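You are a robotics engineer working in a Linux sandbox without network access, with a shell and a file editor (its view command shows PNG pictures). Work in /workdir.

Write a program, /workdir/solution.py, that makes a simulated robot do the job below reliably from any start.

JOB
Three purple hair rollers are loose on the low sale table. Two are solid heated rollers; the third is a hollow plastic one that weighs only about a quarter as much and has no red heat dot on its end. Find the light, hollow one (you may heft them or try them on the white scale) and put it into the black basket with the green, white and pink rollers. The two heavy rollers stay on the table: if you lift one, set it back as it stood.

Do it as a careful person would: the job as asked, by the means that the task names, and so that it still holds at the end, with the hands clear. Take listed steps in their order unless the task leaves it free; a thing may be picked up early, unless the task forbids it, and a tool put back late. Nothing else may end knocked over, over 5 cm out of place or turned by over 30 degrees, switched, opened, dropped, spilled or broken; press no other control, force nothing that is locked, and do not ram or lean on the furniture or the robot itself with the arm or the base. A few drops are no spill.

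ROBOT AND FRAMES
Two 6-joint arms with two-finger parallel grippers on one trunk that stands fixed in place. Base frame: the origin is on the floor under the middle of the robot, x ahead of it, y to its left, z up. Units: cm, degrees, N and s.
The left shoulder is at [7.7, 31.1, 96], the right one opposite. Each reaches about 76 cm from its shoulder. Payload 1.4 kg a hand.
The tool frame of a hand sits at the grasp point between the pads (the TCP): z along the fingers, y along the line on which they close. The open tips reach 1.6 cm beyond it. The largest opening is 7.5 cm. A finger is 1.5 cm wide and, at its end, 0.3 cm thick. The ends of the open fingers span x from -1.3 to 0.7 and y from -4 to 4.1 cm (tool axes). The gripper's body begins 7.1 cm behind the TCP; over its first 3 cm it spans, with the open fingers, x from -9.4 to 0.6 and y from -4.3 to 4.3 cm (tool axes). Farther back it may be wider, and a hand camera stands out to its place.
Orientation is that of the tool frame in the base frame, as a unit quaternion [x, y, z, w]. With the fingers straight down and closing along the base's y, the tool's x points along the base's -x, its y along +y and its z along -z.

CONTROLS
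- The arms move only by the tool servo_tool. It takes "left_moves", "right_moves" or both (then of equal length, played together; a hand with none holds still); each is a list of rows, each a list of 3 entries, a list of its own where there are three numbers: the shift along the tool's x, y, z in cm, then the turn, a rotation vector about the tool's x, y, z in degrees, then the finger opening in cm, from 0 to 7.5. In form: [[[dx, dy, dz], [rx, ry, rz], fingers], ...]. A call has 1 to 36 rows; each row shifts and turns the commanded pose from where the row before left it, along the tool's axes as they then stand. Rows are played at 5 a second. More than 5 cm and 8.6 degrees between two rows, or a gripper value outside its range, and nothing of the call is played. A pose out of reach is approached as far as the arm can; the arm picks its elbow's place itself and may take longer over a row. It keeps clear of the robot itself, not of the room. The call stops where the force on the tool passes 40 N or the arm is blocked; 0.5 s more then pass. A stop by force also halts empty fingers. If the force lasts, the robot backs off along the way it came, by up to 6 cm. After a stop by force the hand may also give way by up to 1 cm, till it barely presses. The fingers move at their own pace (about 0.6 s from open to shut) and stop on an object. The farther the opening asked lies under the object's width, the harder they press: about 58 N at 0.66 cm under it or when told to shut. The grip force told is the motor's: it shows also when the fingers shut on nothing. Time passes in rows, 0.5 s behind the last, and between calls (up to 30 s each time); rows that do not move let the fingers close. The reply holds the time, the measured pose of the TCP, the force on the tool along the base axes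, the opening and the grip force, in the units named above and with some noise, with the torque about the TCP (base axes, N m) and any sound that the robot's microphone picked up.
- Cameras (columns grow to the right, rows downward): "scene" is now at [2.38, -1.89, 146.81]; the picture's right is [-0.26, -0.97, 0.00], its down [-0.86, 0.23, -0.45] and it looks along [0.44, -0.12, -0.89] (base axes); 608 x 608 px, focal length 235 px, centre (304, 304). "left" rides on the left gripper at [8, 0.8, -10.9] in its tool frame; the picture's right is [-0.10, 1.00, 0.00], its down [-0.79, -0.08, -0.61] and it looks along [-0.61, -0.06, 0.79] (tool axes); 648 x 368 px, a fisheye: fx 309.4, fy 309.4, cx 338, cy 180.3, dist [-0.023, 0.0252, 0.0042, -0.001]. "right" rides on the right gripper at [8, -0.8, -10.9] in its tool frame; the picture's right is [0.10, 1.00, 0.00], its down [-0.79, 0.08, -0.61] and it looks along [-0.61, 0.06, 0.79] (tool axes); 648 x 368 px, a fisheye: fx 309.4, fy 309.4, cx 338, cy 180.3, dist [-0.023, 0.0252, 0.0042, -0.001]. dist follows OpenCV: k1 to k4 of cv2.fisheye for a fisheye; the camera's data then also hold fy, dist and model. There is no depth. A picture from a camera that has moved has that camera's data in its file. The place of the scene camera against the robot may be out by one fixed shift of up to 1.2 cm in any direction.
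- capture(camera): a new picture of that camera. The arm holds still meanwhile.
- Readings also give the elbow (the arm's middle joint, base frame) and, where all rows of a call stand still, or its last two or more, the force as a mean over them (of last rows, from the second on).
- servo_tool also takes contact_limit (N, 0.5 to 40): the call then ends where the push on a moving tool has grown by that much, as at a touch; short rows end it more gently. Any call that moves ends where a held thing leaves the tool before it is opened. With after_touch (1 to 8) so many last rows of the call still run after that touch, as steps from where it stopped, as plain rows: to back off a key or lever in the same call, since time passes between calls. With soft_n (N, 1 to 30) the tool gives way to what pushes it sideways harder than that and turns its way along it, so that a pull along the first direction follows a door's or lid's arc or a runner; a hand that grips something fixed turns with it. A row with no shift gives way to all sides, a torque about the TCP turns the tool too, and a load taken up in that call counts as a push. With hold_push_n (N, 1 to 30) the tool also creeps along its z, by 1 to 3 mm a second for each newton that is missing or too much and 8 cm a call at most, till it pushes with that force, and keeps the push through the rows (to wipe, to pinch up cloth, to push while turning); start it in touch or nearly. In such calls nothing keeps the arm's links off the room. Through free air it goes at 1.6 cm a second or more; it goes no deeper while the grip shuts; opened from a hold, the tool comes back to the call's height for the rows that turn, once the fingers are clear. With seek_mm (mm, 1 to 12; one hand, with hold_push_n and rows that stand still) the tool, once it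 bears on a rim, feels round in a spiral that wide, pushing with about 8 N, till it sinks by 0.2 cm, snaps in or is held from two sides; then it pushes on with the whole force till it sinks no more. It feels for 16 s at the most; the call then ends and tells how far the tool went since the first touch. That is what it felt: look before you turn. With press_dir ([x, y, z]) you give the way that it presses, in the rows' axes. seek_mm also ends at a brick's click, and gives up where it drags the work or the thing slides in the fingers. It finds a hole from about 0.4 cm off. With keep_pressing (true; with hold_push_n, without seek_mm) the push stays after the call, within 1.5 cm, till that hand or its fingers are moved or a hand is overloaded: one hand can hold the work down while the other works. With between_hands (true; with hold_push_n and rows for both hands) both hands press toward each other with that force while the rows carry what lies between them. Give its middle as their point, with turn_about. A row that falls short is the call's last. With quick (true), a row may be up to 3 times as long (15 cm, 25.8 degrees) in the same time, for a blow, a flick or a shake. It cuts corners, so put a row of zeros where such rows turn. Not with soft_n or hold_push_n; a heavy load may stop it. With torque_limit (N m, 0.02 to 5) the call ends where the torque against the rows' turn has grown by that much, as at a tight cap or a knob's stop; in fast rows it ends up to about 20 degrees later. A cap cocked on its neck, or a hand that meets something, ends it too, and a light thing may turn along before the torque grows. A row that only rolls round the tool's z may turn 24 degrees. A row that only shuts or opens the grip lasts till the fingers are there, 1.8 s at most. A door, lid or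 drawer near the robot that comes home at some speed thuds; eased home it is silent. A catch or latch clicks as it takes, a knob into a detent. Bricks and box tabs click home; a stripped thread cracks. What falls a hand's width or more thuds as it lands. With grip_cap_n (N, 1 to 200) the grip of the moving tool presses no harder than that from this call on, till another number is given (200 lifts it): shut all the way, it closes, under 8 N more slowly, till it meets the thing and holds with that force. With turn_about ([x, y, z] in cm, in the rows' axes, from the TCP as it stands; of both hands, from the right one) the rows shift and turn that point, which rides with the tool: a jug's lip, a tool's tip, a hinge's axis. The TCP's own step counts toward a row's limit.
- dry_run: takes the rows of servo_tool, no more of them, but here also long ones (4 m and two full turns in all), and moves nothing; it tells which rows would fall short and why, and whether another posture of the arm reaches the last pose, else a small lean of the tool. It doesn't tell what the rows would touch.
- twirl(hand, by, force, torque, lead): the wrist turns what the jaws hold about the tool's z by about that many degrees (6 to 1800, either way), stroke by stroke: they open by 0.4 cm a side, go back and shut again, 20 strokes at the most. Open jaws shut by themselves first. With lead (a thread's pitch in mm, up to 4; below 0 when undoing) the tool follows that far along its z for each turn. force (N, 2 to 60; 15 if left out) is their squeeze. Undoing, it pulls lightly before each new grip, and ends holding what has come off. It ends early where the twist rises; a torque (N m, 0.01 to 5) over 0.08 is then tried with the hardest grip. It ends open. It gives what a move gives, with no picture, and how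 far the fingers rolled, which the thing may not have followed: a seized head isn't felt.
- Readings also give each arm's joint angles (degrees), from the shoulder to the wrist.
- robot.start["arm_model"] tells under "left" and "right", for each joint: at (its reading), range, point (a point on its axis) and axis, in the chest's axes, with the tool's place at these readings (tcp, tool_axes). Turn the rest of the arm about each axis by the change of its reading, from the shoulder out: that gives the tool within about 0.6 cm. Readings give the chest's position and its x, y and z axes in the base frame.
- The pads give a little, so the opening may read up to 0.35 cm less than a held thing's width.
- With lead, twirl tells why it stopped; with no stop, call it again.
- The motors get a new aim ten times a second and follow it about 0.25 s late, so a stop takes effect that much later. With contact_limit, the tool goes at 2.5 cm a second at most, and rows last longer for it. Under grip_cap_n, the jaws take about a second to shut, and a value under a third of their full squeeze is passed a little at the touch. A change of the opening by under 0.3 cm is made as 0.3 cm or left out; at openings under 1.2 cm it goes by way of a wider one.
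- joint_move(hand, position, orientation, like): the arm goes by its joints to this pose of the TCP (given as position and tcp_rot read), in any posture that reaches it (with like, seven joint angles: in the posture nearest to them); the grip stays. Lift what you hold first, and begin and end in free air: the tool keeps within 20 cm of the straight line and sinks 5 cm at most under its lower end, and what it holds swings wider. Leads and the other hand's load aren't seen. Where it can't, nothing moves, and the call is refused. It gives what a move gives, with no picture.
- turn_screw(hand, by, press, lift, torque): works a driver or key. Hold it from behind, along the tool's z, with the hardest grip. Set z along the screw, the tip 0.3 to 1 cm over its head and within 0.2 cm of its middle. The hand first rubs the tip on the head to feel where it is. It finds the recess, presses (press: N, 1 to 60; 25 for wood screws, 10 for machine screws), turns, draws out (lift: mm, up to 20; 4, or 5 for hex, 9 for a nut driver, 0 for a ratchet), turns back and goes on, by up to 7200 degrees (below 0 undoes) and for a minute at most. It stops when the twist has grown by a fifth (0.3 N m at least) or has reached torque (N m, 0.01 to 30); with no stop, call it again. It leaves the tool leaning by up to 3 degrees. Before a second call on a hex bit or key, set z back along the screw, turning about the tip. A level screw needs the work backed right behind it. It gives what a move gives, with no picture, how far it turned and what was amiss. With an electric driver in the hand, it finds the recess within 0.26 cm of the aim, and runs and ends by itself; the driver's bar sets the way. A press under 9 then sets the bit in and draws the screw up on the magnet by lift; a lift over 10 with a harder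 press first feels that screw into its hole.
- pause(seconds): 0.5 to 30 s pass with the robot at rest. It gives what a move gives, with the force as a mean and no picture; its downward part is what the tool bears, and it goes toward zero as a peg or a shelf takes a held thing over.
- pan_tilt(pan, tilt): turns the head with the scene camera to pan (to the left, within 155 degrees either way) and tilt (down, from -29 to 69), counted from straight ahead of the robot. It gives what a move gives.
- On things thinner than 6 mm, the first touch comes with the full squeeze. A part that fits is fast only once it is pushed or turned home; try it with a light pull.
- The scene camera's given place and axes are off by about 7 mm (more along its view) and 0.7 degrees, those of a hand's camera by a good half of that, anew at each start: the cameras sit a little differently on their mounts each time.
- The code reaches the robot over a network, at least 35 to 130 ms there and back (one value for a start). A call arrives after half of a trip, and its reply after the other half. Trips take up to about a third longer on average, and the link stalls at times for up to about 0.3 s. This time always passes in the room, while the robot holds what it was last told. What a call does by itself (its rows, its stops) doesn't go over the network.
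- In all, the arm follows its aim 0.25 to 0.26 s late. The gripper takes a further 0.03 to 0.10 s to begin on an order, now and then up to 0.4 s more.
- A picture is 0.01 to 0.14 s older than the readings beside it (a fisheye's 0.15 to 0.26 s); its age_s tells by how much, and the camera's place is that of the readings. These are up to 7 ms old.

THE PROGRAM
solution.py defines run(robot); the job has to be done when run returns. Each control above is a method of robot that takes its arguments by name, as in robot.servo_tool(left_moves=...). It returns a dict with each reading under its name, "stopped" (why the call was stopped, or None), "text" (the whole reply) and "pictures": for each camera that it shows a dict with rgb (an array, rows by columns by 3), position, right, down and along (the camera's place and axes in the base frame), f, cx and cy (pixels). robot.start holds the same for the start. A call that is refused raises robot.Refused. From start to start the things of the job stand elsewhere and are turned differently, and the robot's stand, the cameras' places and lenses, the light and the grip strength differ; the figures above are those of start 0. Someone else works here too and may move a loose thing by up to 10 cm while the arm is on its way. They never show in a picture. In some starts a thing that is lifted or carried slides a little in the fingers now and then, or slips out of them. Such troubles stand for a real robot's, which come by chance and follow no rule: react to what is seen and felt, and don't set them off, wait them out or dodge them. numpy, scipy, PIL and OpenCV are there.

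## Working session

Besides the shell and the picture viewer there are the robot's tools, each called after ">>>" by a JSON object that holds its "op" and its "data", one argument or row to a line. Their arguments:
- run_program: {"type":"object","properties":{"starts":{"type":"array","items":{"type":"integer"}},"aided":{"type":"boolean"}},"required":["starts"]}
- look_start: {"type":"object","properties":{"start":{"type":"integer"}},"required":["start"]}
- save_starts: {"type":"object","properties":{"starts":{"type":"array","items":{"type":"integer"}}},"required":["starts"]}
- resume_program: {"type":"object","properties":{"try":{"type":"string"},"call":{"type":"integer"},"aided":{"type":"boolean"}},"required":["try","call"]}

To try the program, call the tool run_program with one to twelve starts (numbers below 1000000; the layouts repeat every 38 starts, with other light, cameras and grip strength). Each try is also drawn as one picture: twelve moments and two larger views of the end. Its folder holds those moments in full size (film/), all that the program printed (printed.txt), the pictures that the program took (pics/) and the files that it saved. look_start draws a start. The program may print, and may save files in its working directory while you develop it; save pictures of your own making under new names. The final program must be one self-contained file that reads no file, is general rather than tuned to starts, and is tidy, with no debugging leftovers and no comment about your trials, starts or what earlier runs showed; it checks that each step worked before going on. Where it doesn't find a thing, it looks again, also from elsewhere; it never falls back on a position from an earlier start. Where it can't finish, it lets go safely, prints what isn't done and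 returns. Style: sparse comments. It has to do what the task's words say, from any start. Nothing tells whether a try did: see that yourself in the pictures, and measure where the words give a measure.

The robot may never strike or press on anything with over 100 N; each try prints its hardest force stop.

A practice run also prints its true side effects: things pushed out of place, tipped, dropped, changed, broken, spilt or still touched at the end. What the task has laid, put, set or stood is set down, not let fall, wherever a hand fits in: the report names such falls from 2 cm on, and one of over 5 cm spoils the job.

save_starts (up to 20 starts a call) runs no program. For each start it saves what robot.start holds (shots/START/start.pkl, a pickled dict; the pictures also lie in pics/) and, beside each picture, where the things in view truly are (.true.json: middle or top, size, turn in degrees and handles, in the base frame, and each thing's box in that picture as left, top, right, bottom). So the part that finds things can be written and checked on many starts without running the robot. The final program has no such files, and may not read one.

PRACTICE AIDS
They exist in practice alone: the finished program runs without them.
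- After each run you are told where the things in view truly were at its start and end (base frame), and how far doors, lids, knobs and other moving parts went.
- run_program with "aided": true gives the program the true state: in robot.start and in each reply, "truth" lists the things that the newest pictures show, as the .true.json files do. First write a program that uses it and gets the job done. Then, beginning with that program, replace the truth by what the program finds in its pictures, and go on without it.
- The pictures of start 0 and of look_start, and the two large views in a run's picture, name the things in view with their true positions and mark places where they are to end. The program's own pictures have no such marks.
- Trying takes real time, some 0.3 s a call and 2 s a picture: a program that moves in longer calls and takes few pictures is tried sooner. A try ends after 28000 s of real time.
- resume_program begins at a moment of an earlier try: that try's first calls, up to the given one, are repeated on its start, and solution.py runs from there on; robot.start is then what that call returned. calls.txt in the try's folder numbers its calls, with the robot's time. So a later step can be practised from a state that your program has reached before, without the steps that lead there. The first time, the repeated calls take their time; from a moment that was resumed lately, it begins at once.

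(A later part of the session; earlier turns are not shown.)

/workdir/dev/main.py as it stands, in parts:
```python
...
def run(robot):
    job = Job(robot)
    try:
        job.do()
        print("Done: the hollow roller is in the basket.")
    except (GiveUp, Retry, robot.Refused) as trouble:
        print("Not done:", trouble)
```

```bash
cd /workdir/runs; cat 006_start0/log.txt | cut -c1-250; cat 006_start2/log.txt | cut -c1-250
```

```text
> survey
> park left
#1 t=3.8 left 15 rows -> [31.13, 23.62, 99.66] op 7.5 gf 0.1 F [-2.3, 1.6, -2.6] 
> park right
#2 t=7.4 right 15 rows -> [29.92, -39.93, 99.72] op 7.5 gf 0.0 F [-2.2, 2.5, -2.1] 
#3 see scene 0.1s err [-0.11 -0.43  0.48 -0.67 -0.04  0.11] lost  hollow [66.64 11.72 73.2 ] off [1.14 0.42 0.  ] tilt 0 basket off [ 0.95  0.53 -0.44]
#4 see left 0.2s err [ 0.01  0.11 -0.21 -2.81  0.66 -0.67] lost  hollow [66.48 11.62 73.2 ] off [0.98 0.32 0.  ] tilt 0 basket off [ 0.8   0.44 -0.36]
#5 see right 0.2s err [-0.21  0.11  0.12 -1.01  3.65  0.14] lost  hollow [66.27 11.27 73.2 ] off [ 0.77 -0.03  0.  ] tilt 0 basket off [ 0.57  0.08 -0.55]
< plan 3.9s left cost 1.58 grip [ 2.31  0.    1.39 59.    0.  ] at [66.27 11.27 75.9 ] heading -18 op 7.5 spot None
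> pick
#6 t=14.3 left 2 rows -> [31.13, 23.62, 99.66] op 7.5 gf 0.1 F [-1.8, 1.0, -1.5] 
< route 0.0s [60.55 13.09 82.9 ]
#7 t=18.9 left 20 rows -> [60.87, 13.19, 83.2] op 7.5 gf 0.2 F [-3.4, 1.2, 1.4] 
#8 see scene 0.2s err [ 0.1  -0.47  0.47 -0.89  0.17  0.04] lost  hollow [65.82 11.19 73.2 ] off [ 0.32 -0.11  0.  ] tilt 0 basket off [ 0.37  0.12 -0.5 ]
#9 see left 0.2s err [ 0.06  0.21 -0.16 -2.66 -0.3  -0.31] lost  hollow [65.8 11.2 73.2] off [ 0.3 -0.1  0. ] tilt 0 basket off [ 0.35  0.13 -0.5 ]
#10 t=22.4 left 10 rows -> [63.56, 11.82, 79.02] op 7.5 gf 0.0 F [-5.0, 2.5, 2.3] 
#11 t=23.5 left 2 rows -> [63.55, 11.64, 79.0] op 7.5 gf 0.1 F [-4.1, 2.4, 1.9] 
#12 see left 0.2s err [ 0.01  0.28 -0.02 -2.25 -0.33 -0.33] lost  hollow [65.72 11.18 73.2 ] off [ 0.22 -0.12  0.  ] tilt 0 basket off [ 0.31  0.13 -0.48]
#13 t=26.3 left 8 rows -> [65.57, 10.85, 75.84] op 7.5 gf 0.0 F [-5.6, 3.0, 2.4] 
#14 see left 0.2s err [ 0.    0.34  0.05 -2.1  -0.3  -0.36] lost  hollow [65.71 11.2  73.2 ] off [ 0.21 -0.1   0.  ] tilt 0 basket off [ 0.32  0.14 -0.48]
#15 see left 0.2s err [-0.    0.35  0.05 -2.08 -0.25 -0.4 ] lost  hollow [65.72 11.19 73.2 ] off [ 0.22 -0.11  0.  ] tilt 0 basket off [ 0.33  0.14 -0.48]
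#16 t=30.4 left 2 rows -> [65.71, 10.83, 75.9] op 4.28 gf 16.4 F [-1.9, 0.4, 1.5] 
#17 t=32.0 left 5 rows -> [65.48, 10.87, 77.87] op 4.28 gf 17.0 F [4.4, -0.2, -2.2] 
#18 see left 0.2s err [ 0.04  0.39  0.12 -2.08 -0.11 -0.46] lost  grip [ 2.37 -0.27  1.33 59.33 -0.2 ] hollow [65.55 10.96 75.05] off [ 0.35 -0.04 -0.05] tilt 1 basket off [ 0.36  0.15 -0.48]
> put left
> put_pose left
< put_pose 0.3s (array([62.99, -8.83,  0.  ]), np.float64(-12.489749118977798), 0, np.float64(0.9710591950881148))
< route 0.1s [65.69 11.2  80.  ] [65.69 11.2  85.  ] [65.69 11.2  90.  ] [63.11 -8.58 90.  ] [63.11 -8.58 85.  ] [63.11 -8.58 84.72]
#19 t=39.1 left 29 rows -> [63.1, -8.76, 85.18] op 4.28 gf 16.9 F [-4.2, 3.5, 1.9] 
#20 see scene 0.1s err [ 0.2  -0.5   0.32 -0.93  0.07  0.02] lost  grip [ 2.37 -0.27  1.33 59.34 -0.2 ] hollow [63.22 -8.74 82.34] off [0.32 0.16 0.04] tilt 6 basket off [ 0.36  0.16 -0.45]
#21 see left 0.2s err [ 0.1   0.25  0.26 -1.64  0.04  0.27] lost  grip [ 2.38 -0.27  1.28 59.11 -0.22] hollow [63.4  -8.83 82.27] off [ 0.5   0.07 -0.03] tilt 6 basket off [ 0.25  0.15 -0.38]
> put_pose left
< put_pose 0.3s (array([62.8 , -8.83,  0.  ]), np.float64(-12.084109375981624), 0, np.float64(0.9814091370467244))
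#22 t=42.2 left 4 rows -> [62.68, -8.84, 83.55] op 4.23 gf 16.6 F [-6.4, 5.1, 0.4] 
#23 see left 0.2s err [ 0.1   0.25  0.26 -1.63  0.04  0.27] lost  grip [ 2.42 -0.21  1.58 96.85  2.04] hollow [63.17 -8.9  80.47] off [ 0.67 -0.2  -0.23] tilt 5 basket off [ 0.25  0.15 -0.38]
#24 t=49.4 left 31 rows -> [60.83, -9.41, 82.83] op 4.23 gf 16.6 F [-5.9, 4.6, 9.5] 
#25 t=51.6 left 7 rows -> [60.77, -9.29, 82.74] op 4.23 gf 16.8 F [-2.9, -2.1, 10.1] 
#26 t=53.6 left 7 rows -> [60.81, -9.12, 82.55] op 4.23 gf 16.4 F [-4.7, -0.7, 14.2] 
#27 t=55.6 left 7 rows -> [60.83, -8.92, 82.31] op 4.23 gf 16.3 F [-2.5, -2.8, 14.6] 
#28 see left 0.1s err [-0.22  0.29  0.15 -2.2  -0.25  0.45] lost  grip [ 2.42 -0.21  1.58 96.85  2.04] hollow [62.97 -9.43 80.57] off [ 0.87  0.27 -0.23] tilt 46 basket off [ 0.25  0.15 -0.38]
#29 t=58.7 left 11 rows -> [60.73, -9.37, 82.06] op 4.23 gf 16.8 F [-15.0, 5.5, 30.5] 
#30 t=61.1 left 10 rows -> [60.44, -8.85, 84.11] op 4.23 gf 16.5 F [-5.2, 3.4, 6.4] stopped in row 9 (left hand): the force on the tool passed its limit at 45 N (the readings are from after the stop); the commanded pose is now the measured one
> survey
> park left
#1 t=3.5 left 13 rows -> [31.97, 28.24, 100.23] op 7.49 gf 0.1 F [2.7, -2.4, 1.0] 
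> park right
#2 t=6.5 right 12 rows -> [31.42, -33.92, 100.07] op 7.49 gf 0.0 F [2.4, 1.6, -0.9] 
#3 see scene 0.2s err [ 0.16 -0.37 -0.67 -0.04 -0.14  0.23] lost  hollow [68.87  7.94 73.2 ] off [-0.43 -0.16  0.  ] tilt 0 basket off [-0.35 -0.17  1.11]
#4 see left 0.2s err [-0.1   0.   -0.11 -0.44 -1.68  0.99] lost  hollow [68.73  8.06 73.2 ] off [-0.57 -0.04  0.  ] tilt 0 basket off [-0.44 -0.07  1.17]
#5 see right 0.2s err [-0.12 -0.05  0.09  1.09  1.25 -1.46] lost  hollow [68.52  7.92 73.2 ] off [-0.78 -0.18  0.  ] tilt 0 basket off [-0.72 -0.2   0.91]
< plan 3.1s left cost 2.47 grip [ 1.24  0.    0.84 56.    0.  ] at [68.52  7.92 74.7 ] heading -53 op 7.5 spot [55.15 11.83  0.  ]
> pick
#6 t=12.7 left 2 rows -> [31.97, 28.24, 100.23] op 7.49 gf 0.0 F [2.1, -1.4, 1.4] 
< route 0.0s [65.03 12.56 81.7 ]
#7 t=17.9 left 23 rows -> [64.59, 12.43, 80.89] op 7.49 gf 0.0 F [-5.9, 1.0, 0.6] 
#8 see scene 0.2s err [ 0.19 -0.14 -0.69 -0.06 -0.12  0.42] lost  hollow [63.81 15.6  73.2 ] off [2.81 8.8  0.  ] tilt 0 basket off [-0.71 -0.16  0.87]
#9 see left 0.3s err [-0.63 -0.42 -0.53 -0.57  0.18  1.2 ] lost  hollow [63.87 15.68 73.2 ] off [2.87 8.88 0.  ] tilt 0 basket off [-0.57 -0.12  0.93]
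#10 t=20.1 left 2 rows -> [64.59, 12.43, 80.89] op 7.49 gf 0.0 F [-6.2, 0.7, 1.3] 
> survey
> park left
< route 0.0s [ 31.94  28.18 100.  ]
#11 t=25.3 left 23 rows -> [31.92, 29.04, 99.31] op 7.49 gf 0.1 F [-0.5, -0.5, -1.6] 
> park right
#12 see scene 0.2s err [ 0.34 -0.32 -0.83 -0.1  -0.22  0.48] lost  hollow [60.48  6.63 73.2 ] off [-0.52 -0.17  0.  ] tilt 0 basket off [-0.58 -0.15  0.84]
< plan 3.9s left cost 2.27 grip [ 1.1   0.    1.02 47.    0.  ] at [60.48  6.63 74.7 ] heading -77 op 7.5 spot [54.92 11.85  0.  ]
> pick
#13 t=31.2 left 2 rows -> [31.92, 29.04, 99.31] op 7.49 gf 0.0 F [-0.3, 0.2, -1.4] 
< route 0.0s [59.35 11.63 81.7 ]
#14 t=36.0 left 21 rows -> [59.59, 11.75, 80.28] op 7.49 gf 0.1 F [8.5, 0.0, -0.7] 
#15 see scene 0.1s err [ 0.38 -0.35 -0.83 -0.12 -0.25  0.51] lost  hollow [60.47  6.62 73.2 ] off [-0.53 -0.18  0.  ] tilt 0 basket off [-0.59 -0.15  0.81]
#16 see left 0.2s err [-0.29 -0.66 -0.29 -1.52  0.47  1.76] lost  hollow [60.39  6.46 73.2 ] off [-0.61 -0.34  0.  ] tilt 0 basket off [-0.65 -0.3   0.78]
#17 t=39.5 left 9 rows -> [60.29, 8.66, 77.47] op 7.49 gf 0.0 F [-7.0, 1.1, 1.3] 
#18 t=40.5 left 2 rows -> [60.54, 8.78, 77.14] op 7.49 gf 0.0 F [-8.9, 1.0, 0.7] 
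#19 see left 0.2s err [-0.28 -0.75 -0.24 -1.58  0.1   1.65] lost  hollow [60.39  6.46 73.2 ] off [-0.61 -0.34  0.  ] tilt 0 basket off [-0.65 -0.29  0.81]
#20 t=43.1 left 7 rows -> [61.02, 6.59, 74.36] op 7.49 gf 0.1 F [-8.0, 2.2, 1.5] 
#21 see left 0.2s err [-0.21 -0.66 -0.3  -1.3  -0.11  1.69] lost  hollow [60.39  6.41 73.2 ] off [-0.61 -0.39  0.  ] tilt 0 basket off [-0.67 -0.3   0.78]
#22 see left 0.2s err [-0.21 -0.66 -0.32 -1.26 -0.16  1.67] lost  hollow [60.4   6.38 73.2 ] off [-0.6  -0.42  0.  ] tilt 0 basket off [-0.67 -0.3   0.78]
#23 t=47.9 left 2 rows -> [61.36, 6.48, 74.26] op 4.1 gf 16.5 F [11.5, -1.8, 0.5] 
#24 t=49.5 left 5 rows -> [60.89, 6.84, 75.75] op 4.1 gf 16.1 F [0.9, -1.6, -3.0] 
#25 t=51.7 left 3 rows -> [61.46, 6.23, 76.99] op 4.1 gf 16.4 F [-7.1, 1.7, -0.8] 
#26 see left 0.1s err [-0.16 -0.69 -0.32 -1.34 -0.16  1.54] lost  grip [ 1.09 -0.02  0.98 48.59  0.6 ] hollow [60.77  6.16 75.86] off [-0.53 -0.44 -0.14] tilt 2 basket off [-0.68 -0.3   0.79]
> put left
> put_pose left
< put_pose 0.2s (array([54.92, 11.85,  0.  ]), np.float64(-20.357624129058777), 0.0, np.float64(0.02417301327760417))
< route 0.0s [60.76  6.19 78.  ] [60.76  6.19 83.  ] [60.76  6.19 88.  ] [54.92 11.88 88.  ] [54.92 11.88 83.  ] [54.92 11.88 78.  ] [54.92 11.88 77.17]
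#27 t=60.4 left 36 rows -> [55.47, 12.53, 76.94] op 4.1 gf 16.8 F [-2.2, 0.4, 0.6] 
#28 t=61.3 left 1 rows -> [55.48, 12.55, 76.95] op 4.1 gf 15.5 F [-3.1, 0.4, 2.2] 
#29 see scene 0.1s err [ 0.63 -0.2  -0.95 -0.05 -0.29  0.57] lost  grip [ 1.09 -0.02  0.98 48.59  0.6 ] hollow [55.16 11.94 75.83] off [ 0.16 -0.66 -0.47] tilt 5 basket off [-0.68 -0.3   0.75]
#30 see left 0.2s err [ 0.03 -0.46 -0.99 -1.44 -1.4   1.59] lost  grip [ 1.07 -0.03  1.04 47.91  0.75] hollow [54.73 12.34 76.08] off [-0.27 -0.26 -0.22] tilt 5 basket off [-0.45 -0.1   0.77]
> put_pose left
< put_pose 0.3s (array([54.92, 11.85,  0.  ]), np.float64(-20.357624129058777), 0.0, np.float64(0.02630827386593268))
#31 t=63.9 left 4 rows -> [55.66, 11.98, 75.21] op 4.1 gf 16.6 F [-4.6, 0.7, 2.4] 
#32 see left 0.2s err [ 0.1  -0.34 -1.   -1.27 -1.46  1.3 ] lost  grip [ 1.09 -0.02  1.01 48.69  0.77] hollow [54.81 11.92 74.35] off [-0.39 -0.28 -0.15] tilt 2 basket off [-0.42 -0.1   0.77]
#33 t=65.6 left 3 rows -> [55.71, 12.04, 73.98] op 4.1 gf 16.3 F [-2.9, 1.1, 1.2] 
#34 see left 0.2s err [ 0.08 -0.37 -1.02 -1.2  -1.48  1.26] lost  grip [ 1.07 -0.02  1.04 48.96  0.76] hollow [54.89 11.95 73.14] off [-0.31 -0.25 -0.16] tilt 2 basket off [-0.42 -0.1   0.77]
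#35 see left 0.2s err [ 0.08 -0.37 -1.04 -1.15 -1.5   1.21] lost  grip [ 1.07 -0.02  1.05 49.2   0.72] hollow [54.89 11.95 73.15] off [-0.31 -0.25 -0.15] tilt 2 basket off [-0.41 -0.1   0.77]
#36 t=68.6 left 2 rows -> [55.71, 12.13, 73.96] op 5.81 gf 0.0 F [-0.3, -0.4, 0.7] 
#37 t=71.2 left 10 rows -> [55.9, 11.99, 79.23] op 5.81 gf 0.0 F [2.8, -1.3, -1.2] 
> survey
> park left
< route 0.0s [ 31.94  28.18 100.  ]
#38 t=75.9 left 20 rows -> [32.26, 28.18, 99.02] op 5.81 gf 0.0 F [-0.6, 0.1, -2.0] 
> park right
#39 see scene 0.2s err [ 0.62 -0.43 -0.88 -0.09 -0.4   0.64] lost  hollow [54.93 12.01 73.2 ] off [-0.37 -0.19  0.  ] tilt 0 basket off [-0.43 -0.13  0.7 ]
< plan 4.6s right cost 1.46 grip [ 1.46  0.    1.51 44.    0.  ] at [54.93 12.01 75.3 ] heading 18 op 7.5 spot None
> pick
#40 t=82.1 right 2 rows -> [31.43, -33.92, 100.07] op 7.49 gf 0.0 F [-0.3, 1.4, -2.3] 
< route 0.0s [50.31 10.49 82.3 ]
#41 t=88.4 right 28 rows -> [50.28, 10.31, 82.01] op 7.49 gf 0.0 F [-4.9, -5.4, 1.7] 
#42 see scene 0.2s err [ 0.65 -0.45 -0.9  -0.1  -0.41  0.65] lost  hollow [54.93 12.02 73.2 ] off [-0.37 -0.18  0.  ] tilt 0 basket off [-0.43 -0.14  0.65]
#43 see right 0.2s err [ 0.04 -0.36 -0.11  1.56 -0.02 -1.21] lost  hollow [54.99 12.06 73.2 ] off [-0.31 -0.14  0.  ] tilt 0 basket off [-0.38 -0.12  0.68]
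#44 t=91.8 right 9 rows -> [52.98, 11.84, 78.47] op 7.49 gf 0.0 F [-5.9, -3.3, 1.5] 
#45 t=92.9 right 2 rows -> [53.06, 11.77, 78.22] op 7.49 gf 0.1 F [-0.8, -0.5, 0.7] 
#46 see right 0.2s err [ 0.03 -0.05  0.    1.63  0.16 -1.28] lost  hollow [55.05 12.02 73.2 ] off [-0.25 -0.18  0.  ] tilt 0 basket off [-0.38 -0.14  0.6 ]
#47 t=95.4 right 7 rows -> [54.99, 12.06, 75.36] op 7.49 gf 0.0 F [-6.3, -5.8, 2.5] 
#48 see right 0.2s err [ 0.1  -0.04  0.02  1.64  0.09 -1.25] lost  hollow [55.03 12.01 73.2 ] off [-0.27 -0.19  0.  ] tilt 0 basket off [-0.38 -0.15  0.59]
#49 see right 0.2s err [ 0.11 -0.04  0.01  1.65  0.06 -1.25] lost  hollow [55.   12.01 73.2 ] off [-0.3  -0.19  0.  ] tilt 0 basket off [-0.38 -0.15  0.58]
#50 t=99.6 right 2 rows -> [55.14, 12.06, 75.29] op 4.22 gf 16.4 F [-4.6, -3.0, 3.1] 
#51 t=101.6 right 5 rows -> [54.83, 11.98, 77.01] op 4.22 gf 15.9 F [-4.5, -5.3, -0.7] 
#52 see right 0.2s err [ 0.11 -0.03  0.01  1.65  0.06 -1.25] lost  grip [ 1.49  0.05  1.43 43.26 -0.04] hollow [54.72 11.95 74.85] off [-0.48  0.05 -0.05] tilt 1 basket off [-0.38 -0.15  0.58]
> put right
> put_pose right
< put_pose 0.2s (array([66.94, -8.41,  0.  ]), np.float64(30.233690830430987), np.float64(0.28888092189333614), np.float64(1.2070609340781413))
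< route 0.1s [54.77 11.92 78.  ] [54.77 11.92 83.  ] [54.77 11.92 88.  ] [67.06 -8.4  88.  ] [67.06 -8.4  84.36]
#53 t=108.9 right 29 rows -> [67.11, -8.18, 84.62] op 4.22 gf 15.9 F [-15.8, -5.4, -0.1] 
#54 see scene 0.1s err [ 0.68 -0.48 -0.97 -0.09 -0.41  0.74] lost  grip [ 1.49  0.05  1.43 43.26 -0.04] hollow [67.09 -8.15 82.46] off [-0.31 -0.35 -0.04] tilt 3 basket off [-0.39 -0.07  0.62]
#55 see right 0.2s err [ 0.03  0.19  0.22  1.39  0.98 -0.77] lost  grip [ 1.52  0.06  1.34 44.65 -0.  ] hollow [67.04 -7.9  82.43] off [-0.46 -0.1  -0.07] tilt 3 basket off [-0.42 -0.14  0.61]
> put_pose right
< put_pose 0.3s (array([66.9 , -8.41,  0.  ]), np.float64(30.24958338412536), np.float64(0.28888092189333614), np.float64(1.2146527811542713))
#56 t=111.7 right 4 rows -> [67.1, -8.77, 83.06] op 4.22 gf 16.1 F [14.4, 3.3, -3.2] 
#57 t=112.8 right 2 rows -> [66.95, -8.62, 83.34] op 4.22 gf 16.1 F [7.3, 1.5, -2.3] 
#58 see right 0.2s err [ 0.1   0.17  0.23  1.24  1.2  -0.8 ] lost  grip [ 1.53  0.06  1.33 44.96  0.08] hollow [66.9  -8.37 81.1 ] off [-0.4  -0.07 -0.  ] tilt 4 basket off [-0.4  -0.14  0.43]
#59 t=116.2 right 8 rows -> [67.23, -8.54, 79.79] op 4.22 gf 16.3 F [3.0, 0.0, 0.2] 
#60 t=117.5 right 2 rows -> [66.67, -8.84, 78.89] op 4.22 gf 15.8 F [-10.4, -2.7, 1.7] 
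#61 t=120.0 right 3 rows -> [67.37, -8.38, 79.87] op 4.22 gf 16.2 F [-4.8, -1.0, 0.3] 
#62 t=121.1 right 2 rows -> [66.96, -8.54, 79.64] op 4.22 gf 15.7 F [13.0, 3.5, -2.5] 
#63 see right 0.2s err [-0.26  0.24  0.05  1.33  1.24 -0.99] lost  grip [ 0.81 -0.1   2.79 18.97 -3.31] hollow [68.35 -7.56 77.31] off [1.35 0.54 0.21] tilt 2 basket off [-0.53 -0.24  0.29]
#64 t=127.3 right 24 rows -> [61.05, -10.84, 78.41] op 4.22 gf 16.2 F [-1.2, -1.1, 2.5] 
#65 t=130.7 right 11 rows -> [61.09, -10.58, 78.39] op 4.22 gf 16.1 F [-1.1, -0.1, 5.2] 
#66 t=133.6 right 11 rows -> [61.11, -10.77, 78.33] op 4.22 gf 16.2 F [-1.5, -0.7, 7.5] 
#67 t=136.4 right 11 rows -> [60.99, -10.52, 78.22] op 4.22 gf 16.3 F [-3.1, -1.3, 8.8] 
#68 see right 0.2s err [-0.63 -0.24 -0.21  1.74  0.94 -0.13] lost  grip [ -0.22  -0.14   3.02 -20.36   1.21] hollow [62.79 -9.96 75.93] off [ 1.99  0.84 -0.57] tilt 22 basket off [ 0.6  -0.18 -1.79]
#69 t=144.8 right 36 rows -> [43.87, -16.51, 75.76] op 4.14 gf 16.3 F [5.7, 2.4, 7.0] 
#70 t=145.6 right 36 rows -> [43.84, -16.52, 75.77] op 4.14 gf 16.5 F [4.6, 2.1, 7.4]  right hand out of reach, approached as far as the arm can: row 1 (row 1: joint 4 at its end (1 is at the shoulder); short by 0.5 cm and 0.0 degrees)
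#71 t=147.3 right 5 rows -> [43.79, -16.54, 75.78] op 4.14 gf 15.6 F [4.7, 2.7, 8.8] 
#72 t=148.4 right 36 rows -> [43.7, -16.67, 75.74] op 4.14 gf 16.1 F [-5.6, -2.1, 11.7]  right hand out of reach, approached as far as the arm can: row 2 (row 2: joint 4 at its end (1 is at the shoulder); short by 0.5 cm and 0.0 degrees)
#73 t=150.4 right 6 rows -> [43.6, -16.75, 75.77] op 4.14 gf 16.1 F [-5.5, -2.1, 11.8] 
#74 t=151.5 right 36 rows -> [43.5, -16.77, 75.72] op 4.14 gf 15.8 F [-1.5, -0.5, 14.5]  right hand out of reach, approached as far as the arm can: row 2 (row 2: joint 4 at its end (1 is at the shoulder); short by 0.5 cm and 0.0 degrees)
#75 t=153.9 right 6 rows -> [42.09, -16.91, 75.84] op 4.14 gf 16.2 F [4.8, 4.3, 13.6] 
#76 see right 0.1s err [-0.63 -0.24 -0.21  1.74  0.94 -0.13] lost  grip [  1.9   -0.23   1.42 -39.65   2.  ] hollow [ 40.88 -18.17  75.32] off [-0.32 -0.57  0.42] tilt 67 basket off [ 21.     5.22 -39.78]
#77 t=155.3 right 36 rows -> [42.07, -16.93, 75.77] op 4.14 gf 16.8 F [-9.7, -2.4, 17.5]  right hand out of reach, approached as far as the arm can: row 1 (row 1: joint 4 at its end (1 is at the shoulder); short by 0.4 cm and 1.0 degrees)
#78 t=158.1 right 11 rows -> [41.51, -17.2, 75.83] op 4.14 gf 16.0 F [-7.4, -2.2, 17.2] 
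#79 t=158.9 right 36 rows -> [41.51, -17.2, 75.83] op 4.14 gf 16.1 F [-7.5, -1.6, 17.7]  right hand out of reach, approached as far as the arm can: row 1 (row 1: joint 4 at its end (1 is at the shoulder); short by 0.5 cm and 0.0 degrees)
#80 t=162.0 right 12 rows -> [40.76, -17.56, 76.0] op 4.14 gf 16.1 F [-0.2, 2.7, 15.1] 
#81 t=162.9 right 36 rows -> [40.75, -17.56, 76.0] op 4.14 gf 16.2 F [-0.7, 2.5, 16.0]  right hand out of reach, approached as far as the arm can: row 1 (row 1: joint 4 at its end (1 is at the shoulder); short by 0.5 cm and 0.0 degrees)
#82 t=166.1 right 13 rows -> [40.15, -17.78, 76.1] op 4.14 gf 16.6 F [-0.2, 2.8, 15.4] 
#83 t=167.0 right 36 rows -> [40.12, -17.77, 76.1] op 4.14 gf 15.6 F [-2.1, 1.1, 17.4]  right hand out of reach, approached as far as the arm can: row 1 (row 1: joint 4 at its end (1 is at the shoulder); short by 0.5 cm and 0.0 degrees)
#84 t=170.4 right 14 rows -> [39.37, -17.99, 76.21] op 4.14 gf 15.8 F [-2.2, 1.6, 16.8] 
#85 see right 0.1s err [-0.63 -0.24 -0.21  1.74  0.93 -0.13] lost  grip [  1.83  -0.15   1.92 -38.41   0.84] hollow [ 37.91 -19.32  75.41] off [-0.49 -0.62  0.01] tilt 73 basket off [ 22.6    5.42 -34.79]
#86 t=172.0 right 2 rows -> [39.44, -17.82, 76.34] op 5.81 gf 0.0 F [-5.7, 0.8, 16.1] 
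#87 t=174.7 right 10 rows -> [35.73, -19.46, 77.32] op 5.85 gf 0.0 F [3.9, 2.2, -4.2] 
> survey
> park left
> park right
< route 0.0s [ 36.02 -19.5   80.  ] [ 31.71 -33.89 100.  ]
#88 t=178.6 right 16 rows -> [30.83, -34.2, 99.57] op 5.85 gf 0.1 F [3.5, 1.3, 0.5]  heard: thud, thud, thud, thud
#89 see scene 0.1s err [ 0.72 -0.49 -1.22 -0.18 -0.28  1.02] lost {'basket', 'hollow'} hollow [ 37.91 -19.32  73.2 ] off [ 9.61  8.58 69.7 ] tilt 180 basket off [36.4  22.11 81.19]
#90 pan_tilt {'pan': -5.2, 'tilt': 52}
> park left
> park right
#92 pan_tilt {'pan': -25.2, 'tilt': 52}
> park left
#93 t=184.0 left 6 rows -> [30.59, 19.99, 98.69] op 5.81 gf 0.0 F [-1.8, 1.0, -1.3] 
> park right
#94 t=186.2 right 8 rows -> [25.92, -46.13, 99.2] op 5.85 gf 0.1 F [-2.1, 3.3, -2.3] 
#96 pan_tilt {'pan': 14.8, 'tilt': 52}
> park left
#97 t=191.2 left 12 rows -> [30.6, 39.96, 98.94] op 5.81 gf 0.1 F [-2.6, -2.7, -2.5] 
> park right
#98 t=194.5 right 13 rows -> [30.81, -24.02, 99.56] op 5.85 gf 0.0 F [-0.1, -1.4, -0.2] 
#100 pan_tilt {'pan': -50.0, 'tilt': 52}
> park left
#101 t=200.3 left 15 rows -> [27.71, 14.81, 98.83] op 5.81 gf 0.0 F [-1.2, 1.8, -2.0] 
> park right
#102 t=205.4 right 22 rows -> [7.39, -55.86, 99.42] op 5.85 gf 0.2 F [1.6, 3.3, -1.8] 
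#104 pan_tilt {'pan': 20.0, 'tilt': 52}
> park left
#105 t=211.6 left 16 rows -> [28.92, 43.1, 98.86] op 5.81 gf 0.0 F [-2.2, -3.4, -2.6] 
> park right
#106 t=216.8 right 23 rows -> [30.27, -22.08, 99.51] op 5.85 gf 0.1 F [-1.4, -0.8, -1.4] 
```

View /workdir/runs/006_start2/film.png

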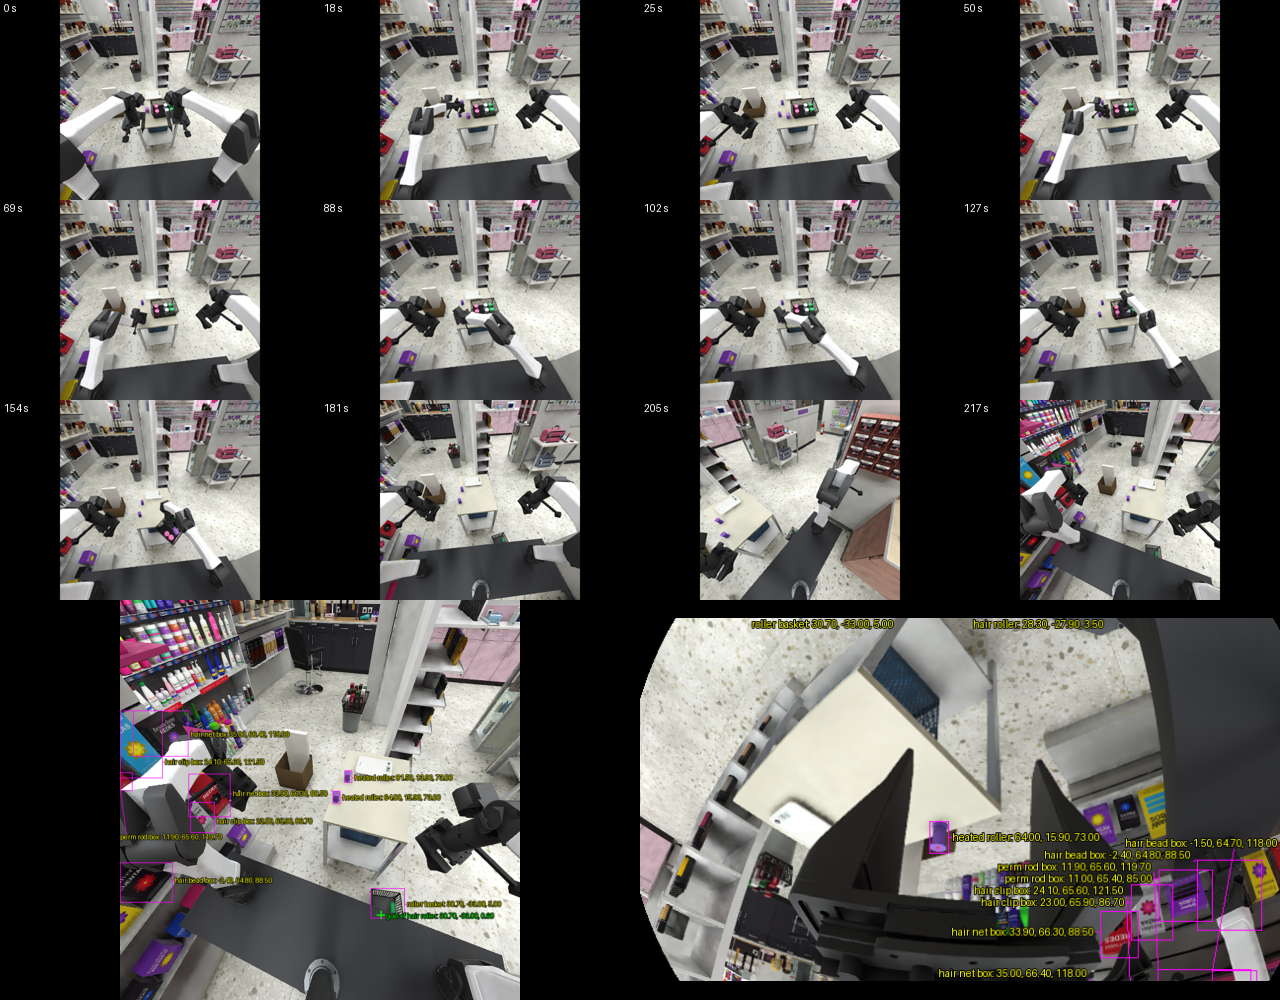

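```bash
cd /workdir/dev; cat > sheet.py <<'E'
import sys,cv2,glob,numpy as np
ims=[]
for a in sys.argv[1:]:
    if '_' in a: run='/workdir/runs/'+a; continue
    f=glob.glob(f'{run}/v{int(a):03d}_*.jpg')[0]; im=cv2.imread(f)
    if 'scene' in f: im=cv2.resize(im[400:400+368,300:300+648],(648,368),interpolation=cv2.INTER_AREA)
    else: im=cv2.resize(im,(648,368),interpolation=cv2.INTER_AREA)
    cv2.putText(im,run.split('/')[-1]+' '+a,(5,20),0,0.6,(0,255,0),2); ims.append(im)
if len(ims)%2: ims.append(ims[0]*0)
cv2.imwrite('/workdir/pics/sheet.png',np.vstack([np.hstack(ims[k:k+2]) for k in range(0,len(ims),2)]))
E
python sheet.py 006_start0 21 23 006_start2 8 9 58 63; cd ../runs; for s in 4 9 17; do echo == $s; grep -v "^> \|^< route" 006_start$s/log.txt | sed 's/err \[[^]]*\]//; s/gf [0-9.]* //' | cut -c1-200 | tail -n 38; done
```

```text
== 4
#1 t=4.0 left 16 rows -> [30.78, 22.23, 99.79] op 7.5 F [-3.3, 1.3, -1.4] 
#2 t=7.0 right 12 rows -> [28.9, -42.39, 99.68] op 7.5 F [-0.7, 0.8, -1.1] 
#3 see scene 0.2s  lost  hollow [68.97 -1.89 73.2 ] off [ 0.37 -0.59  0.  ] tilt 0 basket off [ 0.32 -0.46 -0.04]
#4 see left 0.2s  lost  hollow [69.   -1.68 73.2 ] off [ 0.4  -0.38  0.  ] tilt 0 basket off [ 0.32 -0.26 -0.16]
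#5 see right 0.3s  lost  hollow [68.75 -2.08 73.2 ] off [ 0.15 -0.78  0.  ] tilt 0 basket off [ 0.03 -0.72 -0.46]
< plan 4.7s right cost 2.51 grip [ 1.8   0.    1.08 59.    0.  ] at [68.75 -2.08 75.3 ] heading -7 op 5.8 spot None
#6 t=15.7 right 2 rows -> [28.95, -42.39, 99.72] op 5.71 F [-2.4, 1.1, -0.2] 
#7 t=22.5 right 31 rows -> [62.49, -1.63, 82.24] op 5.71 F [-5.3, -5.1, 1.3] 
#8 see scene 0.2s  lost  hollow [68.72 -2.06 73.2 ] off [ 0.12 -0.76  0.  ] tilt 0 basket off [ 0.03 -0.67 -0.43]
#9 see right 0.2s  lost  hollow [68.09 -1.25 73.2 ] off [-0.51  0.05  0.  ] tilt 0 basket off [ 0.12 -0.55 -0.1 ]
#10 t=25.6 right 9 rows -> [65.52, 0.31, 79.6] op 5.71 F [-7.6, -4.0, 2.6] 
#11 t=26.6 right 2 rows -> [65.39, 0.26, 79.47] op 5.71 F [6.0, 3.6, -1.8] 
#12 see right 0.1s  lost  hollow [67.93 -1.39 73.2 ] off [-0.67 -0.09  0.  ] tilt 0 basket off [ 0.09 -0.65 -0.14]
#13 t=29.0 right 8 rows -> [67.67, -0.43, 76.38] op 5.71 F [-7.0, -4.5, 2.5] 
#14 t=30.0 right 2 rows -> [67.7, -0.45, 76.39] op 5.71 F [-4.4, -2.4, 1.7] 
#15 t=31.0 right 2 rows -> [67.77, -0.46, 76.46] op 5.71 F [-3.7, -2.2, 1.7] 
#16 see right 0.2s  lost  hollow [68.09 -1.54 73.2 ] off [-0.51 -0.24  0.  ] tilt 0 basket off [ 0.08 -0.52 -0.  ]
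#17 t=32.4 right 2 rows -> [68.0, 0.14, 77.04] op 5.71 F [-11.6, -8.3, 3.4] 
#18 t=33.4 right 2 rows -> [68.22, -0.15, 76.83] op 5.71 F [2.5, 2.7, -0.3] 
#19 t=34.4 right 2 rows -> [67.66, -0.22, 75.92] op 5.71 F [0.8, -0.4, -2.4] 
#20 t=35.5 right 3 rows -> [68.1, -0.13, 76.82] op 5.71 F [-1.8, -0.9, -0.7] 
#21 see right 0.1s  lost  hollow [68.29 -1.52 73.2 ] off [-0.31 -0.22  0.  ] tilt 0 basket off [ 0.13 -0.5   0.02]
#22 t=37.7 right 2 rows -> [68.17, -0.15, 76.84] op 4.3 F [-4.2, -2.4, 1.0] 
#23 t=39.3 right 5 rows -> [68.08, -0.13, 78.86] op 4.3 F [5.7, 3.0, -2.6] 
#24 see right 0.1s  lost  grip [ 1.89  0.11  0.91 59.6   0.42] hollow [68.29 -1.85 75.29] off [-0.41 -0.35 -0.01] tilt 1 basket off [ 0.13 -0.51  0.01]
< put_pose 0.2s (array([ 72.29, -21.62,   0.  ]), np.float64(51.53339173207794), 0, np.float64(1.8129155117432179))
#25 t=47.1 right 34 rows -> [70.8, -20.76, 85.91] op 4.3 F [-8.3, 0.2, 0.3] 
#26 see scene 0.2s  lost  grip [ 1.89  0.11  0.91 59.6   0.42] hollow [ 72.69 -21.19  82.41] off [ 1.29 -0.59 -0.69] tilt 8 basket off [ 0.13 -0.46  0.18]
#27 see right 0.2s  lost  grip [ 1.94  0.08  0.88 60.95 -0.36] hollow [ 71.82 -20.51  83.12] off [0.42 0.09 0.02] tilt 8 basket off [ 0.43 -0.36  0.17]
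< put_pose 0.2s (array([ 72.13, -21.47,   0.  ]), np.float64(52.02667618163175), np.float64(0.6886104790080134), np.float64(1.4247318483778568))
#28 t=49.7 right 5 rows -> [71.05, -21.68, 84.07] op 4.3 F [-2.0, 1.2, 0.5] 
#29 t=50.7 right 2 rows -> [71.03, -21.48, 84.07] op 4.3 F [14.1, -0.9, -2.7] 
#30 t=51.6 right 2 rows -> [71.13, -21.63, 84.25] op 4.3 F [12.6, -1.3, -2.8] 
#31 see right 0.2s  lost {'basket'} grip [-0.82 -0.1   4.11 70.76  3.18] hollow [ 74.91 -18.31  82.64] off [3.21 2.89 1.34] tilt 7 basket off [ 0.43 -0.36  0.17]
== 9
< plan 3.9s left cost 1.66 grip [ 1.61  0.    1.35 50.    0.  ] at [65.97 13.69 75.3 ] heading -15 op 7.5 spot None
#16 t=37.4 left 2 rows -> [31.79, 30.67, 99.64] op 7.5 F [1.2, -0.8, -0.7] 
#17 t=42.2 left 21 rows -> [60.54, 14.91, 81.23] op 7.5 F [-5.3, 1.7, 1.6] 
#18 see scene 0.1s  lost  hollow [65.96 13.68 73.2 ] off [ 0.46 -0.12  0.  ] tilt 0 basket off [0.29 0.1  0.33]
#19 see left 0.2s  lost  hollow [65.97 13.71 73.2 ] off [ 0.47 -0.09  0.  ] tilt 0 basket off [0.28 0.12 0.35]
#20 t=45.4 left 9 rows -> [64.02, 14.43, 77.83] op 7.5 F [-4.5, 0.6, 2.1] 
#21 t=46.5 left 2 rows -> [63.97, 14.21, 77.82] op 7.5 F [-4.3, 1.1, 0.6] 
#22 see left 0.2s  lost  hollow [65.95 13.75 73.2 ] off [ 0.45 -0.05  0.  ] tilt 0 basket off [0.28 0.13 0.38]
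#23 t=49.1 left 8 rows -> [66.24, 13.85, 74.92] op 7.5 F [-5.1, 1.8, 2.3] 
#24 see left 0.2s  lost  hollow [65.93 13.81 73.2 ] off [0.43 0.01 0.  ] tilt 0 basket off [0.28 0.16 0.42]
#25 t=50.5 left 2 rows -> [65.92, 14.02, 74.47] op 7.5 F [3.4, -0.7, -1.5] 
#26 t=51.6 left 2 rows -> [66.08, 14.25, 74.65] op 7.5 F [-0.9, 0.1, -2.3] 
#27 see left 0.2s  lost  hollow [65.93 13.81 73.2 ] off [0.43 0.01 0.  ] tilt 0 basket off [0.29 0.16 0.42]
#28 t=55.4 left 2 rows -> [66.2, 14.19, 74.78] op 4.25 F [2.5, 0.2, 0.6] 
#29 t=57.0 left 5 rows -> [66.21, 14.23, 76.95] op 4.25 F [5.2, -1.1, -2.7] 
#30 see left 0.2s  lost  grip [ 1.53 -0.11  1.36 50.09  0.17] hollow [66.04 13.96 75.3 ] off [ 0.44  0.16 -0.1 ] tilt 1 basket off [0.28 0.17 0.42]
< put_pose 0.2s (array([62.43, -6.15,  0.  ]), np.float64(-23.68057853400201), np.float64(0.6655673780967662), np.float64(1.7716453845009612))
#31 t=63.6 left 26 rows -> [62.65, -5.97, 84.43] op 4.25 F [-6.0, 3.0, 1.0] 
#32 see scene 0.2s  lost  grip [ 1.53 -0.11  1.36 50.09  0.17] hollow [62.54 -6.28 82.76] off [ 0.64  0.32 -0.14] tilt 6 basket off [0.27 0.1  0.48]
#33 see left 0.2s  lost  grip [ 1.57 -0.1   1.23 50.79  0.44] hollow [62.55 -6.48 82.81] off [ 0.65  0.12 -0.09] tilt 6 basket off [0.3  0.11 0.38]
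< put_pose 0.2s (array([62.12, -6.57,  0.  ]), np.float64(-26.804079112713495), np.float64(0.9022644527439703), np.float64(1.7112674924648905))
#34 t=66.2 left 4 rows -> [62.48, -6.11, 83.59] op 4.25 F [-3.6, 1.7, 0.9] 
#35 t=67.2 left 2 rows -> [62.29, -6.13, 83.1] op 4.25 F [-0.3, 1.1, 0.1] 
#36 t=68.3 left 2 rows -> [62.26, -6.02, 82.84] op 4.25 F [7.5, -5.0, -1.7] 
#37 t=69.3 left 2 rows -> [62.47, -6.35, 83.82] op 4.25 F [-0.8, 0.7, -1.4] 
#38 see left 0.2s  lost  grip [ 1.59 -0.1   1.18 52.3   0.52] hollow [62.19 -6.63 82.15] off [ 0.29  0.07 -0.05] tilt 5 basket off [0.24 0.03 0.57]
#39 t=72.0 left 8 rows -> [62.59, -6.25, 79.74] op 4.25 F [-0.4, -0.4, 1.4] 
#40 t=73.0 left 2 rows -> [62.5, -6.41, 79.64] op 4.25 F [0.2, 0.8, 0.2] 
#41 see left 0.3s  lost  grip [ 1.48 -0.11  1.39 57.12  1.11] hollow [62.41 -6.86 78.03] off [ 0.51 -0.06 -0.07] tilt 5 basket off [0.25 0.02 0.4 ]
#42 t=75.4 left 6 rows -> [62.2, -6.12, 77.27] op 4.25 F [1.7, -1.1, 0.5] 
#43 see left 0.2s  lost  grip [-0.03 -0.18  3.17 39.76  5.22] hollow [64.22 -7.73 76.  ] off [ 2.62 -1.13  0.2 ] tilt 8 basket off [0.25 0.02 0.4 ]
#44 t=79.6 left 16 rows -> [60.46, -5.26, 76.32] op 4.25 F [-1.9, 0.5, 0.6] 
#45 see left 0.3s  lost  grip [-0.03 -0.18  3.17 39.76  5.22] hollow [63.11 -6.38 73.75] off [ 2.51 -1.98 -0.45] tilt 10 basket off [ 0.41 -0.3   0.97]
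#46 t=81.3 left 3 rows -> [59.49, -5.39, 76.35] op 4.25 F [4.9, -3.7, -3.0] 
#47 t=82.3 left 2 rows -> [59.52, -5.36, 77.16] op 4.25 F [7.3, -4.8, -1.4] 
#48 t=83.3 left 2 rows -> [59.47, -5.85, 77.24] op 4.25 F [-0.3, -0.3, 2.7] 
#49 t=84.3 left 2 rows -> [59.57, -5.3, 76.47] op 4.25 F [-2.6, 1.2, -0.2] 
#50 see left 0.2s  lost {'heated1'} grip [-0.03 -0.18  3.17 39.76  5.22] hollow [62.   -6.75 74.23] off [ 3.4  -1.25 -0.57] tilt 10 basket off [ 1.14 -0.18 -1.58]
== 17
#38 see right 0.2s  lost  hollow [49.78 -5.07 73.2 ] off [ 0.08 -0.17  0.  ] tilt 0 basket off [-0.14 -0.09 -0.15]
#39 t=75.0 right 7 rows -> [50.05, -5.28, 74.58] op 7.5 F [-3.0, -2.4, 1.6] 
#40 see right 0.2s  lost  hollow [49.75 -5.06 73.2 ] off [ 0.05 -0.16  0.  ] tilt 0 basket off [-0.14 -0.08 -0.14]
#41 see right 0.2s  lost  hollow [49.74 -5.06 73.2 ] off [ 0.04 -0.16  0.  ] tilt 0 basket off [-0.14 -0.08 -0.15]
#42 t=79.2 right 2 rows -> [50.24, -5.24, 74.53] op 4.25 F [-3.1, -1.6, 2.1] 
#43 t=80.8 right 5 rows -> [49.66, -5.36, 76.4] op 4.25 F [3.6, 2.4, -2.5] 
#44 see right 0.2s  lost  grip [ 1.51  0.07  1.52 38.92 -0.05] hollow [49.19 -5.18 75.09] off [-0.11 -0.08  0.09] tilt 1 basket off [-0.15 -0.08 -0.14]
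< put_pose 0.2s (array([ 67.85, -17.12,   0.  ]), np.float64(11.314516128051318), np.float64(0.003242469302163018), np.float64(0.8260930092948211))
#45 t=88.3 right 31 rows -> [68.6, -16.98, 84.16] op 4.25 F [-6.5, -1.2, 0.3] 
#46 see scene 0.2s  lost  grip [ 1.51  0.07  1.52 38.92 -0.05] hollow [ 68.28 -17.11  82.8 ] off [-0.12 -0.41 -0.1 ] tilt 7 basket off [-0.11 -0.08 -0.18]
#47 see right 0.2s  lost  grip [ 1.54  0.08  1.45 39.64 -0.16] hollow [ 68.48 -17.28  82.89] off [ 0.08 -0.58 -0.01] tilt 7 basket off [-0.18 -0.12 -0.2 ]
< put_pose 0.2s (array([ 67.88, -17.01,   0.  ]), np.float64(12.190403150204768), np.float64(0.035473485089389675), np.float64(0.7596651861931619))
#48 t=91.3 right 5 rows -> [68.1, -16.67, 81.81] op 4.25 F [-1.1, -0.4, 1.4] 
#49 t=92.4 right 2 rows -> [68.08, -16.93, 81.82] op 4.25 F [8.5, 2.5, -2.0] 
#50 t=93.4 right 2 rows -> [68.09, -16.54, 81.91] op 4.25 F [3.4, 0.6, -1.7] 
#51 t=94.5 right 2 rows -> [68.29, -16.85, 82.21] op 4.25 F [4.4, 0.7, -0.9] 
#52 see right 0.1s  lost  grip [ 1.54  0.08  1.44 39.91 -0.06] hollow [ 67.83 -17.06  81.05] off [-0.27 -0.36  0.15] tilt 6 basket off [-0.07 -0.07 -0.36]
#53 t=97.0 right 8 rows -> [68.53, -16.64, 79.01] op 4.25 F [0.0, 0.5, 1.7] 
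#54 t=98.2 right 3 rows -> [68.5, -16.77, 77.94] op 4.25 F [0.0, 0.6, 0.9] 
#55 t=99.3 right 2 rows -> [68.4, -16.73, 78.27] op 4.25 F [-6.4, -1.9, 0.9] 
#56 see right 0.2s  lost  grip [ 1.52  0.08  1.45 39.81 -0.11] hollow [ 68.07 -16.74  77.  ] off [-0.03 -0.24  0.  ] tilt 4 basket off [-0.09 -0.15 -0.04]
#57 t=101.3 right 5 rows -> [68.13, -17.0, 75.64] op 4.25 F [-4.6, -0.4, 0.7] 
#58 t=102.3 right 2 rows -> [68.21, -16.94, 75.73] op 4.25 F [-8.0, -0.7, 1.1] 
#59 t=103.3 right 2 rows -> [68.44, -16.99, 76.16] op 4.25 F [-6.7, -1.6, 1.0] 
#60 t=104.4 right 2 rows -> [68.11, -16.91, 75.77] op 4.25 F [8.2, 1.7, -2.4] 
#61 see right 0.2s  lost  grip [ 1.09  0.17  1.83 42.03 -1.15] hollow [ 68.27 -16.84  74.47] off [0.47 0.06 0.07] tilt 1 basket off [-0.09 -0.08 -0.  ]
#62 t=106.4 right 3 rows -> [67.77, -17.2, 75.04] op 4.25 F [14.3, 4.8, -3.8] 
#63 t=107.5 right 2 rows -> [67.72, -16.95, 74.96] op 4.25 F [10.4, 1.8, -2.3] 
#64 see right 0.2s  lost  grip [-0.94  0.08  1.49 69.99 -3.85] hollow [ 69.15 -16.7   75.41] off [1.65 0.2  1.81] tilt 3 basket off [-0.01 -0.04 -0.03]
#65 t=113.3 right 24 rows -> [68.58, -16.95, 75.72] op 4.25 F [0.8, -0.2, 7.4] 
#66 t=115.5 right 8 rows -> [68.38, -16.65, 75.6] op 4.25 F [-1.5, -0.7, 12.2] 
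#67 t=117.5 right 7 rows -> [68.34, -16.96, 75.53] op 4.25 F [2.4, 1.7, 12.5] 
#68 t=119.6 right 7 rows -> [68.2, -16.82, 75.31] op 4.25 F [0.1, -0.5, 17.7] 
#69 see right 0.1s  lost  grip [-0.94  0.08  1.49 69.99 -3.85] hollow [ 70.2  -17.73  76.22] off [ 1.3  -1.33  1.02] tilt 34 basket off [ 0.09 -0.04 -0.03]
#70 t=121.0 right 2 rows -> [68.22, -16.89, 75.28] op 5.75 F [2.3, 1.1, 18.4] 
#71 t=123.6 right 10 rows -> [67.2, -17.04, 75.3] op 5.75 F [3.0, 1.0, 3.8] 
#72 t=130.9 right 35 rows -> [30.04, -42.0, 102.24] op 5.75 F [1.7, 0.4, -1.0]  right hand out of reach, approached as far as the arm can: row 33 (row 33: joint 4 at its end (1 is at the shoulder); sh
#73 see scene 0.2s  lost  hollow [ 61.5  -18.24  73.5 ] off [-1.6  -0.24  1.1 ] tilt 90 basket off [ 0.23 -0.14  1.15]
```

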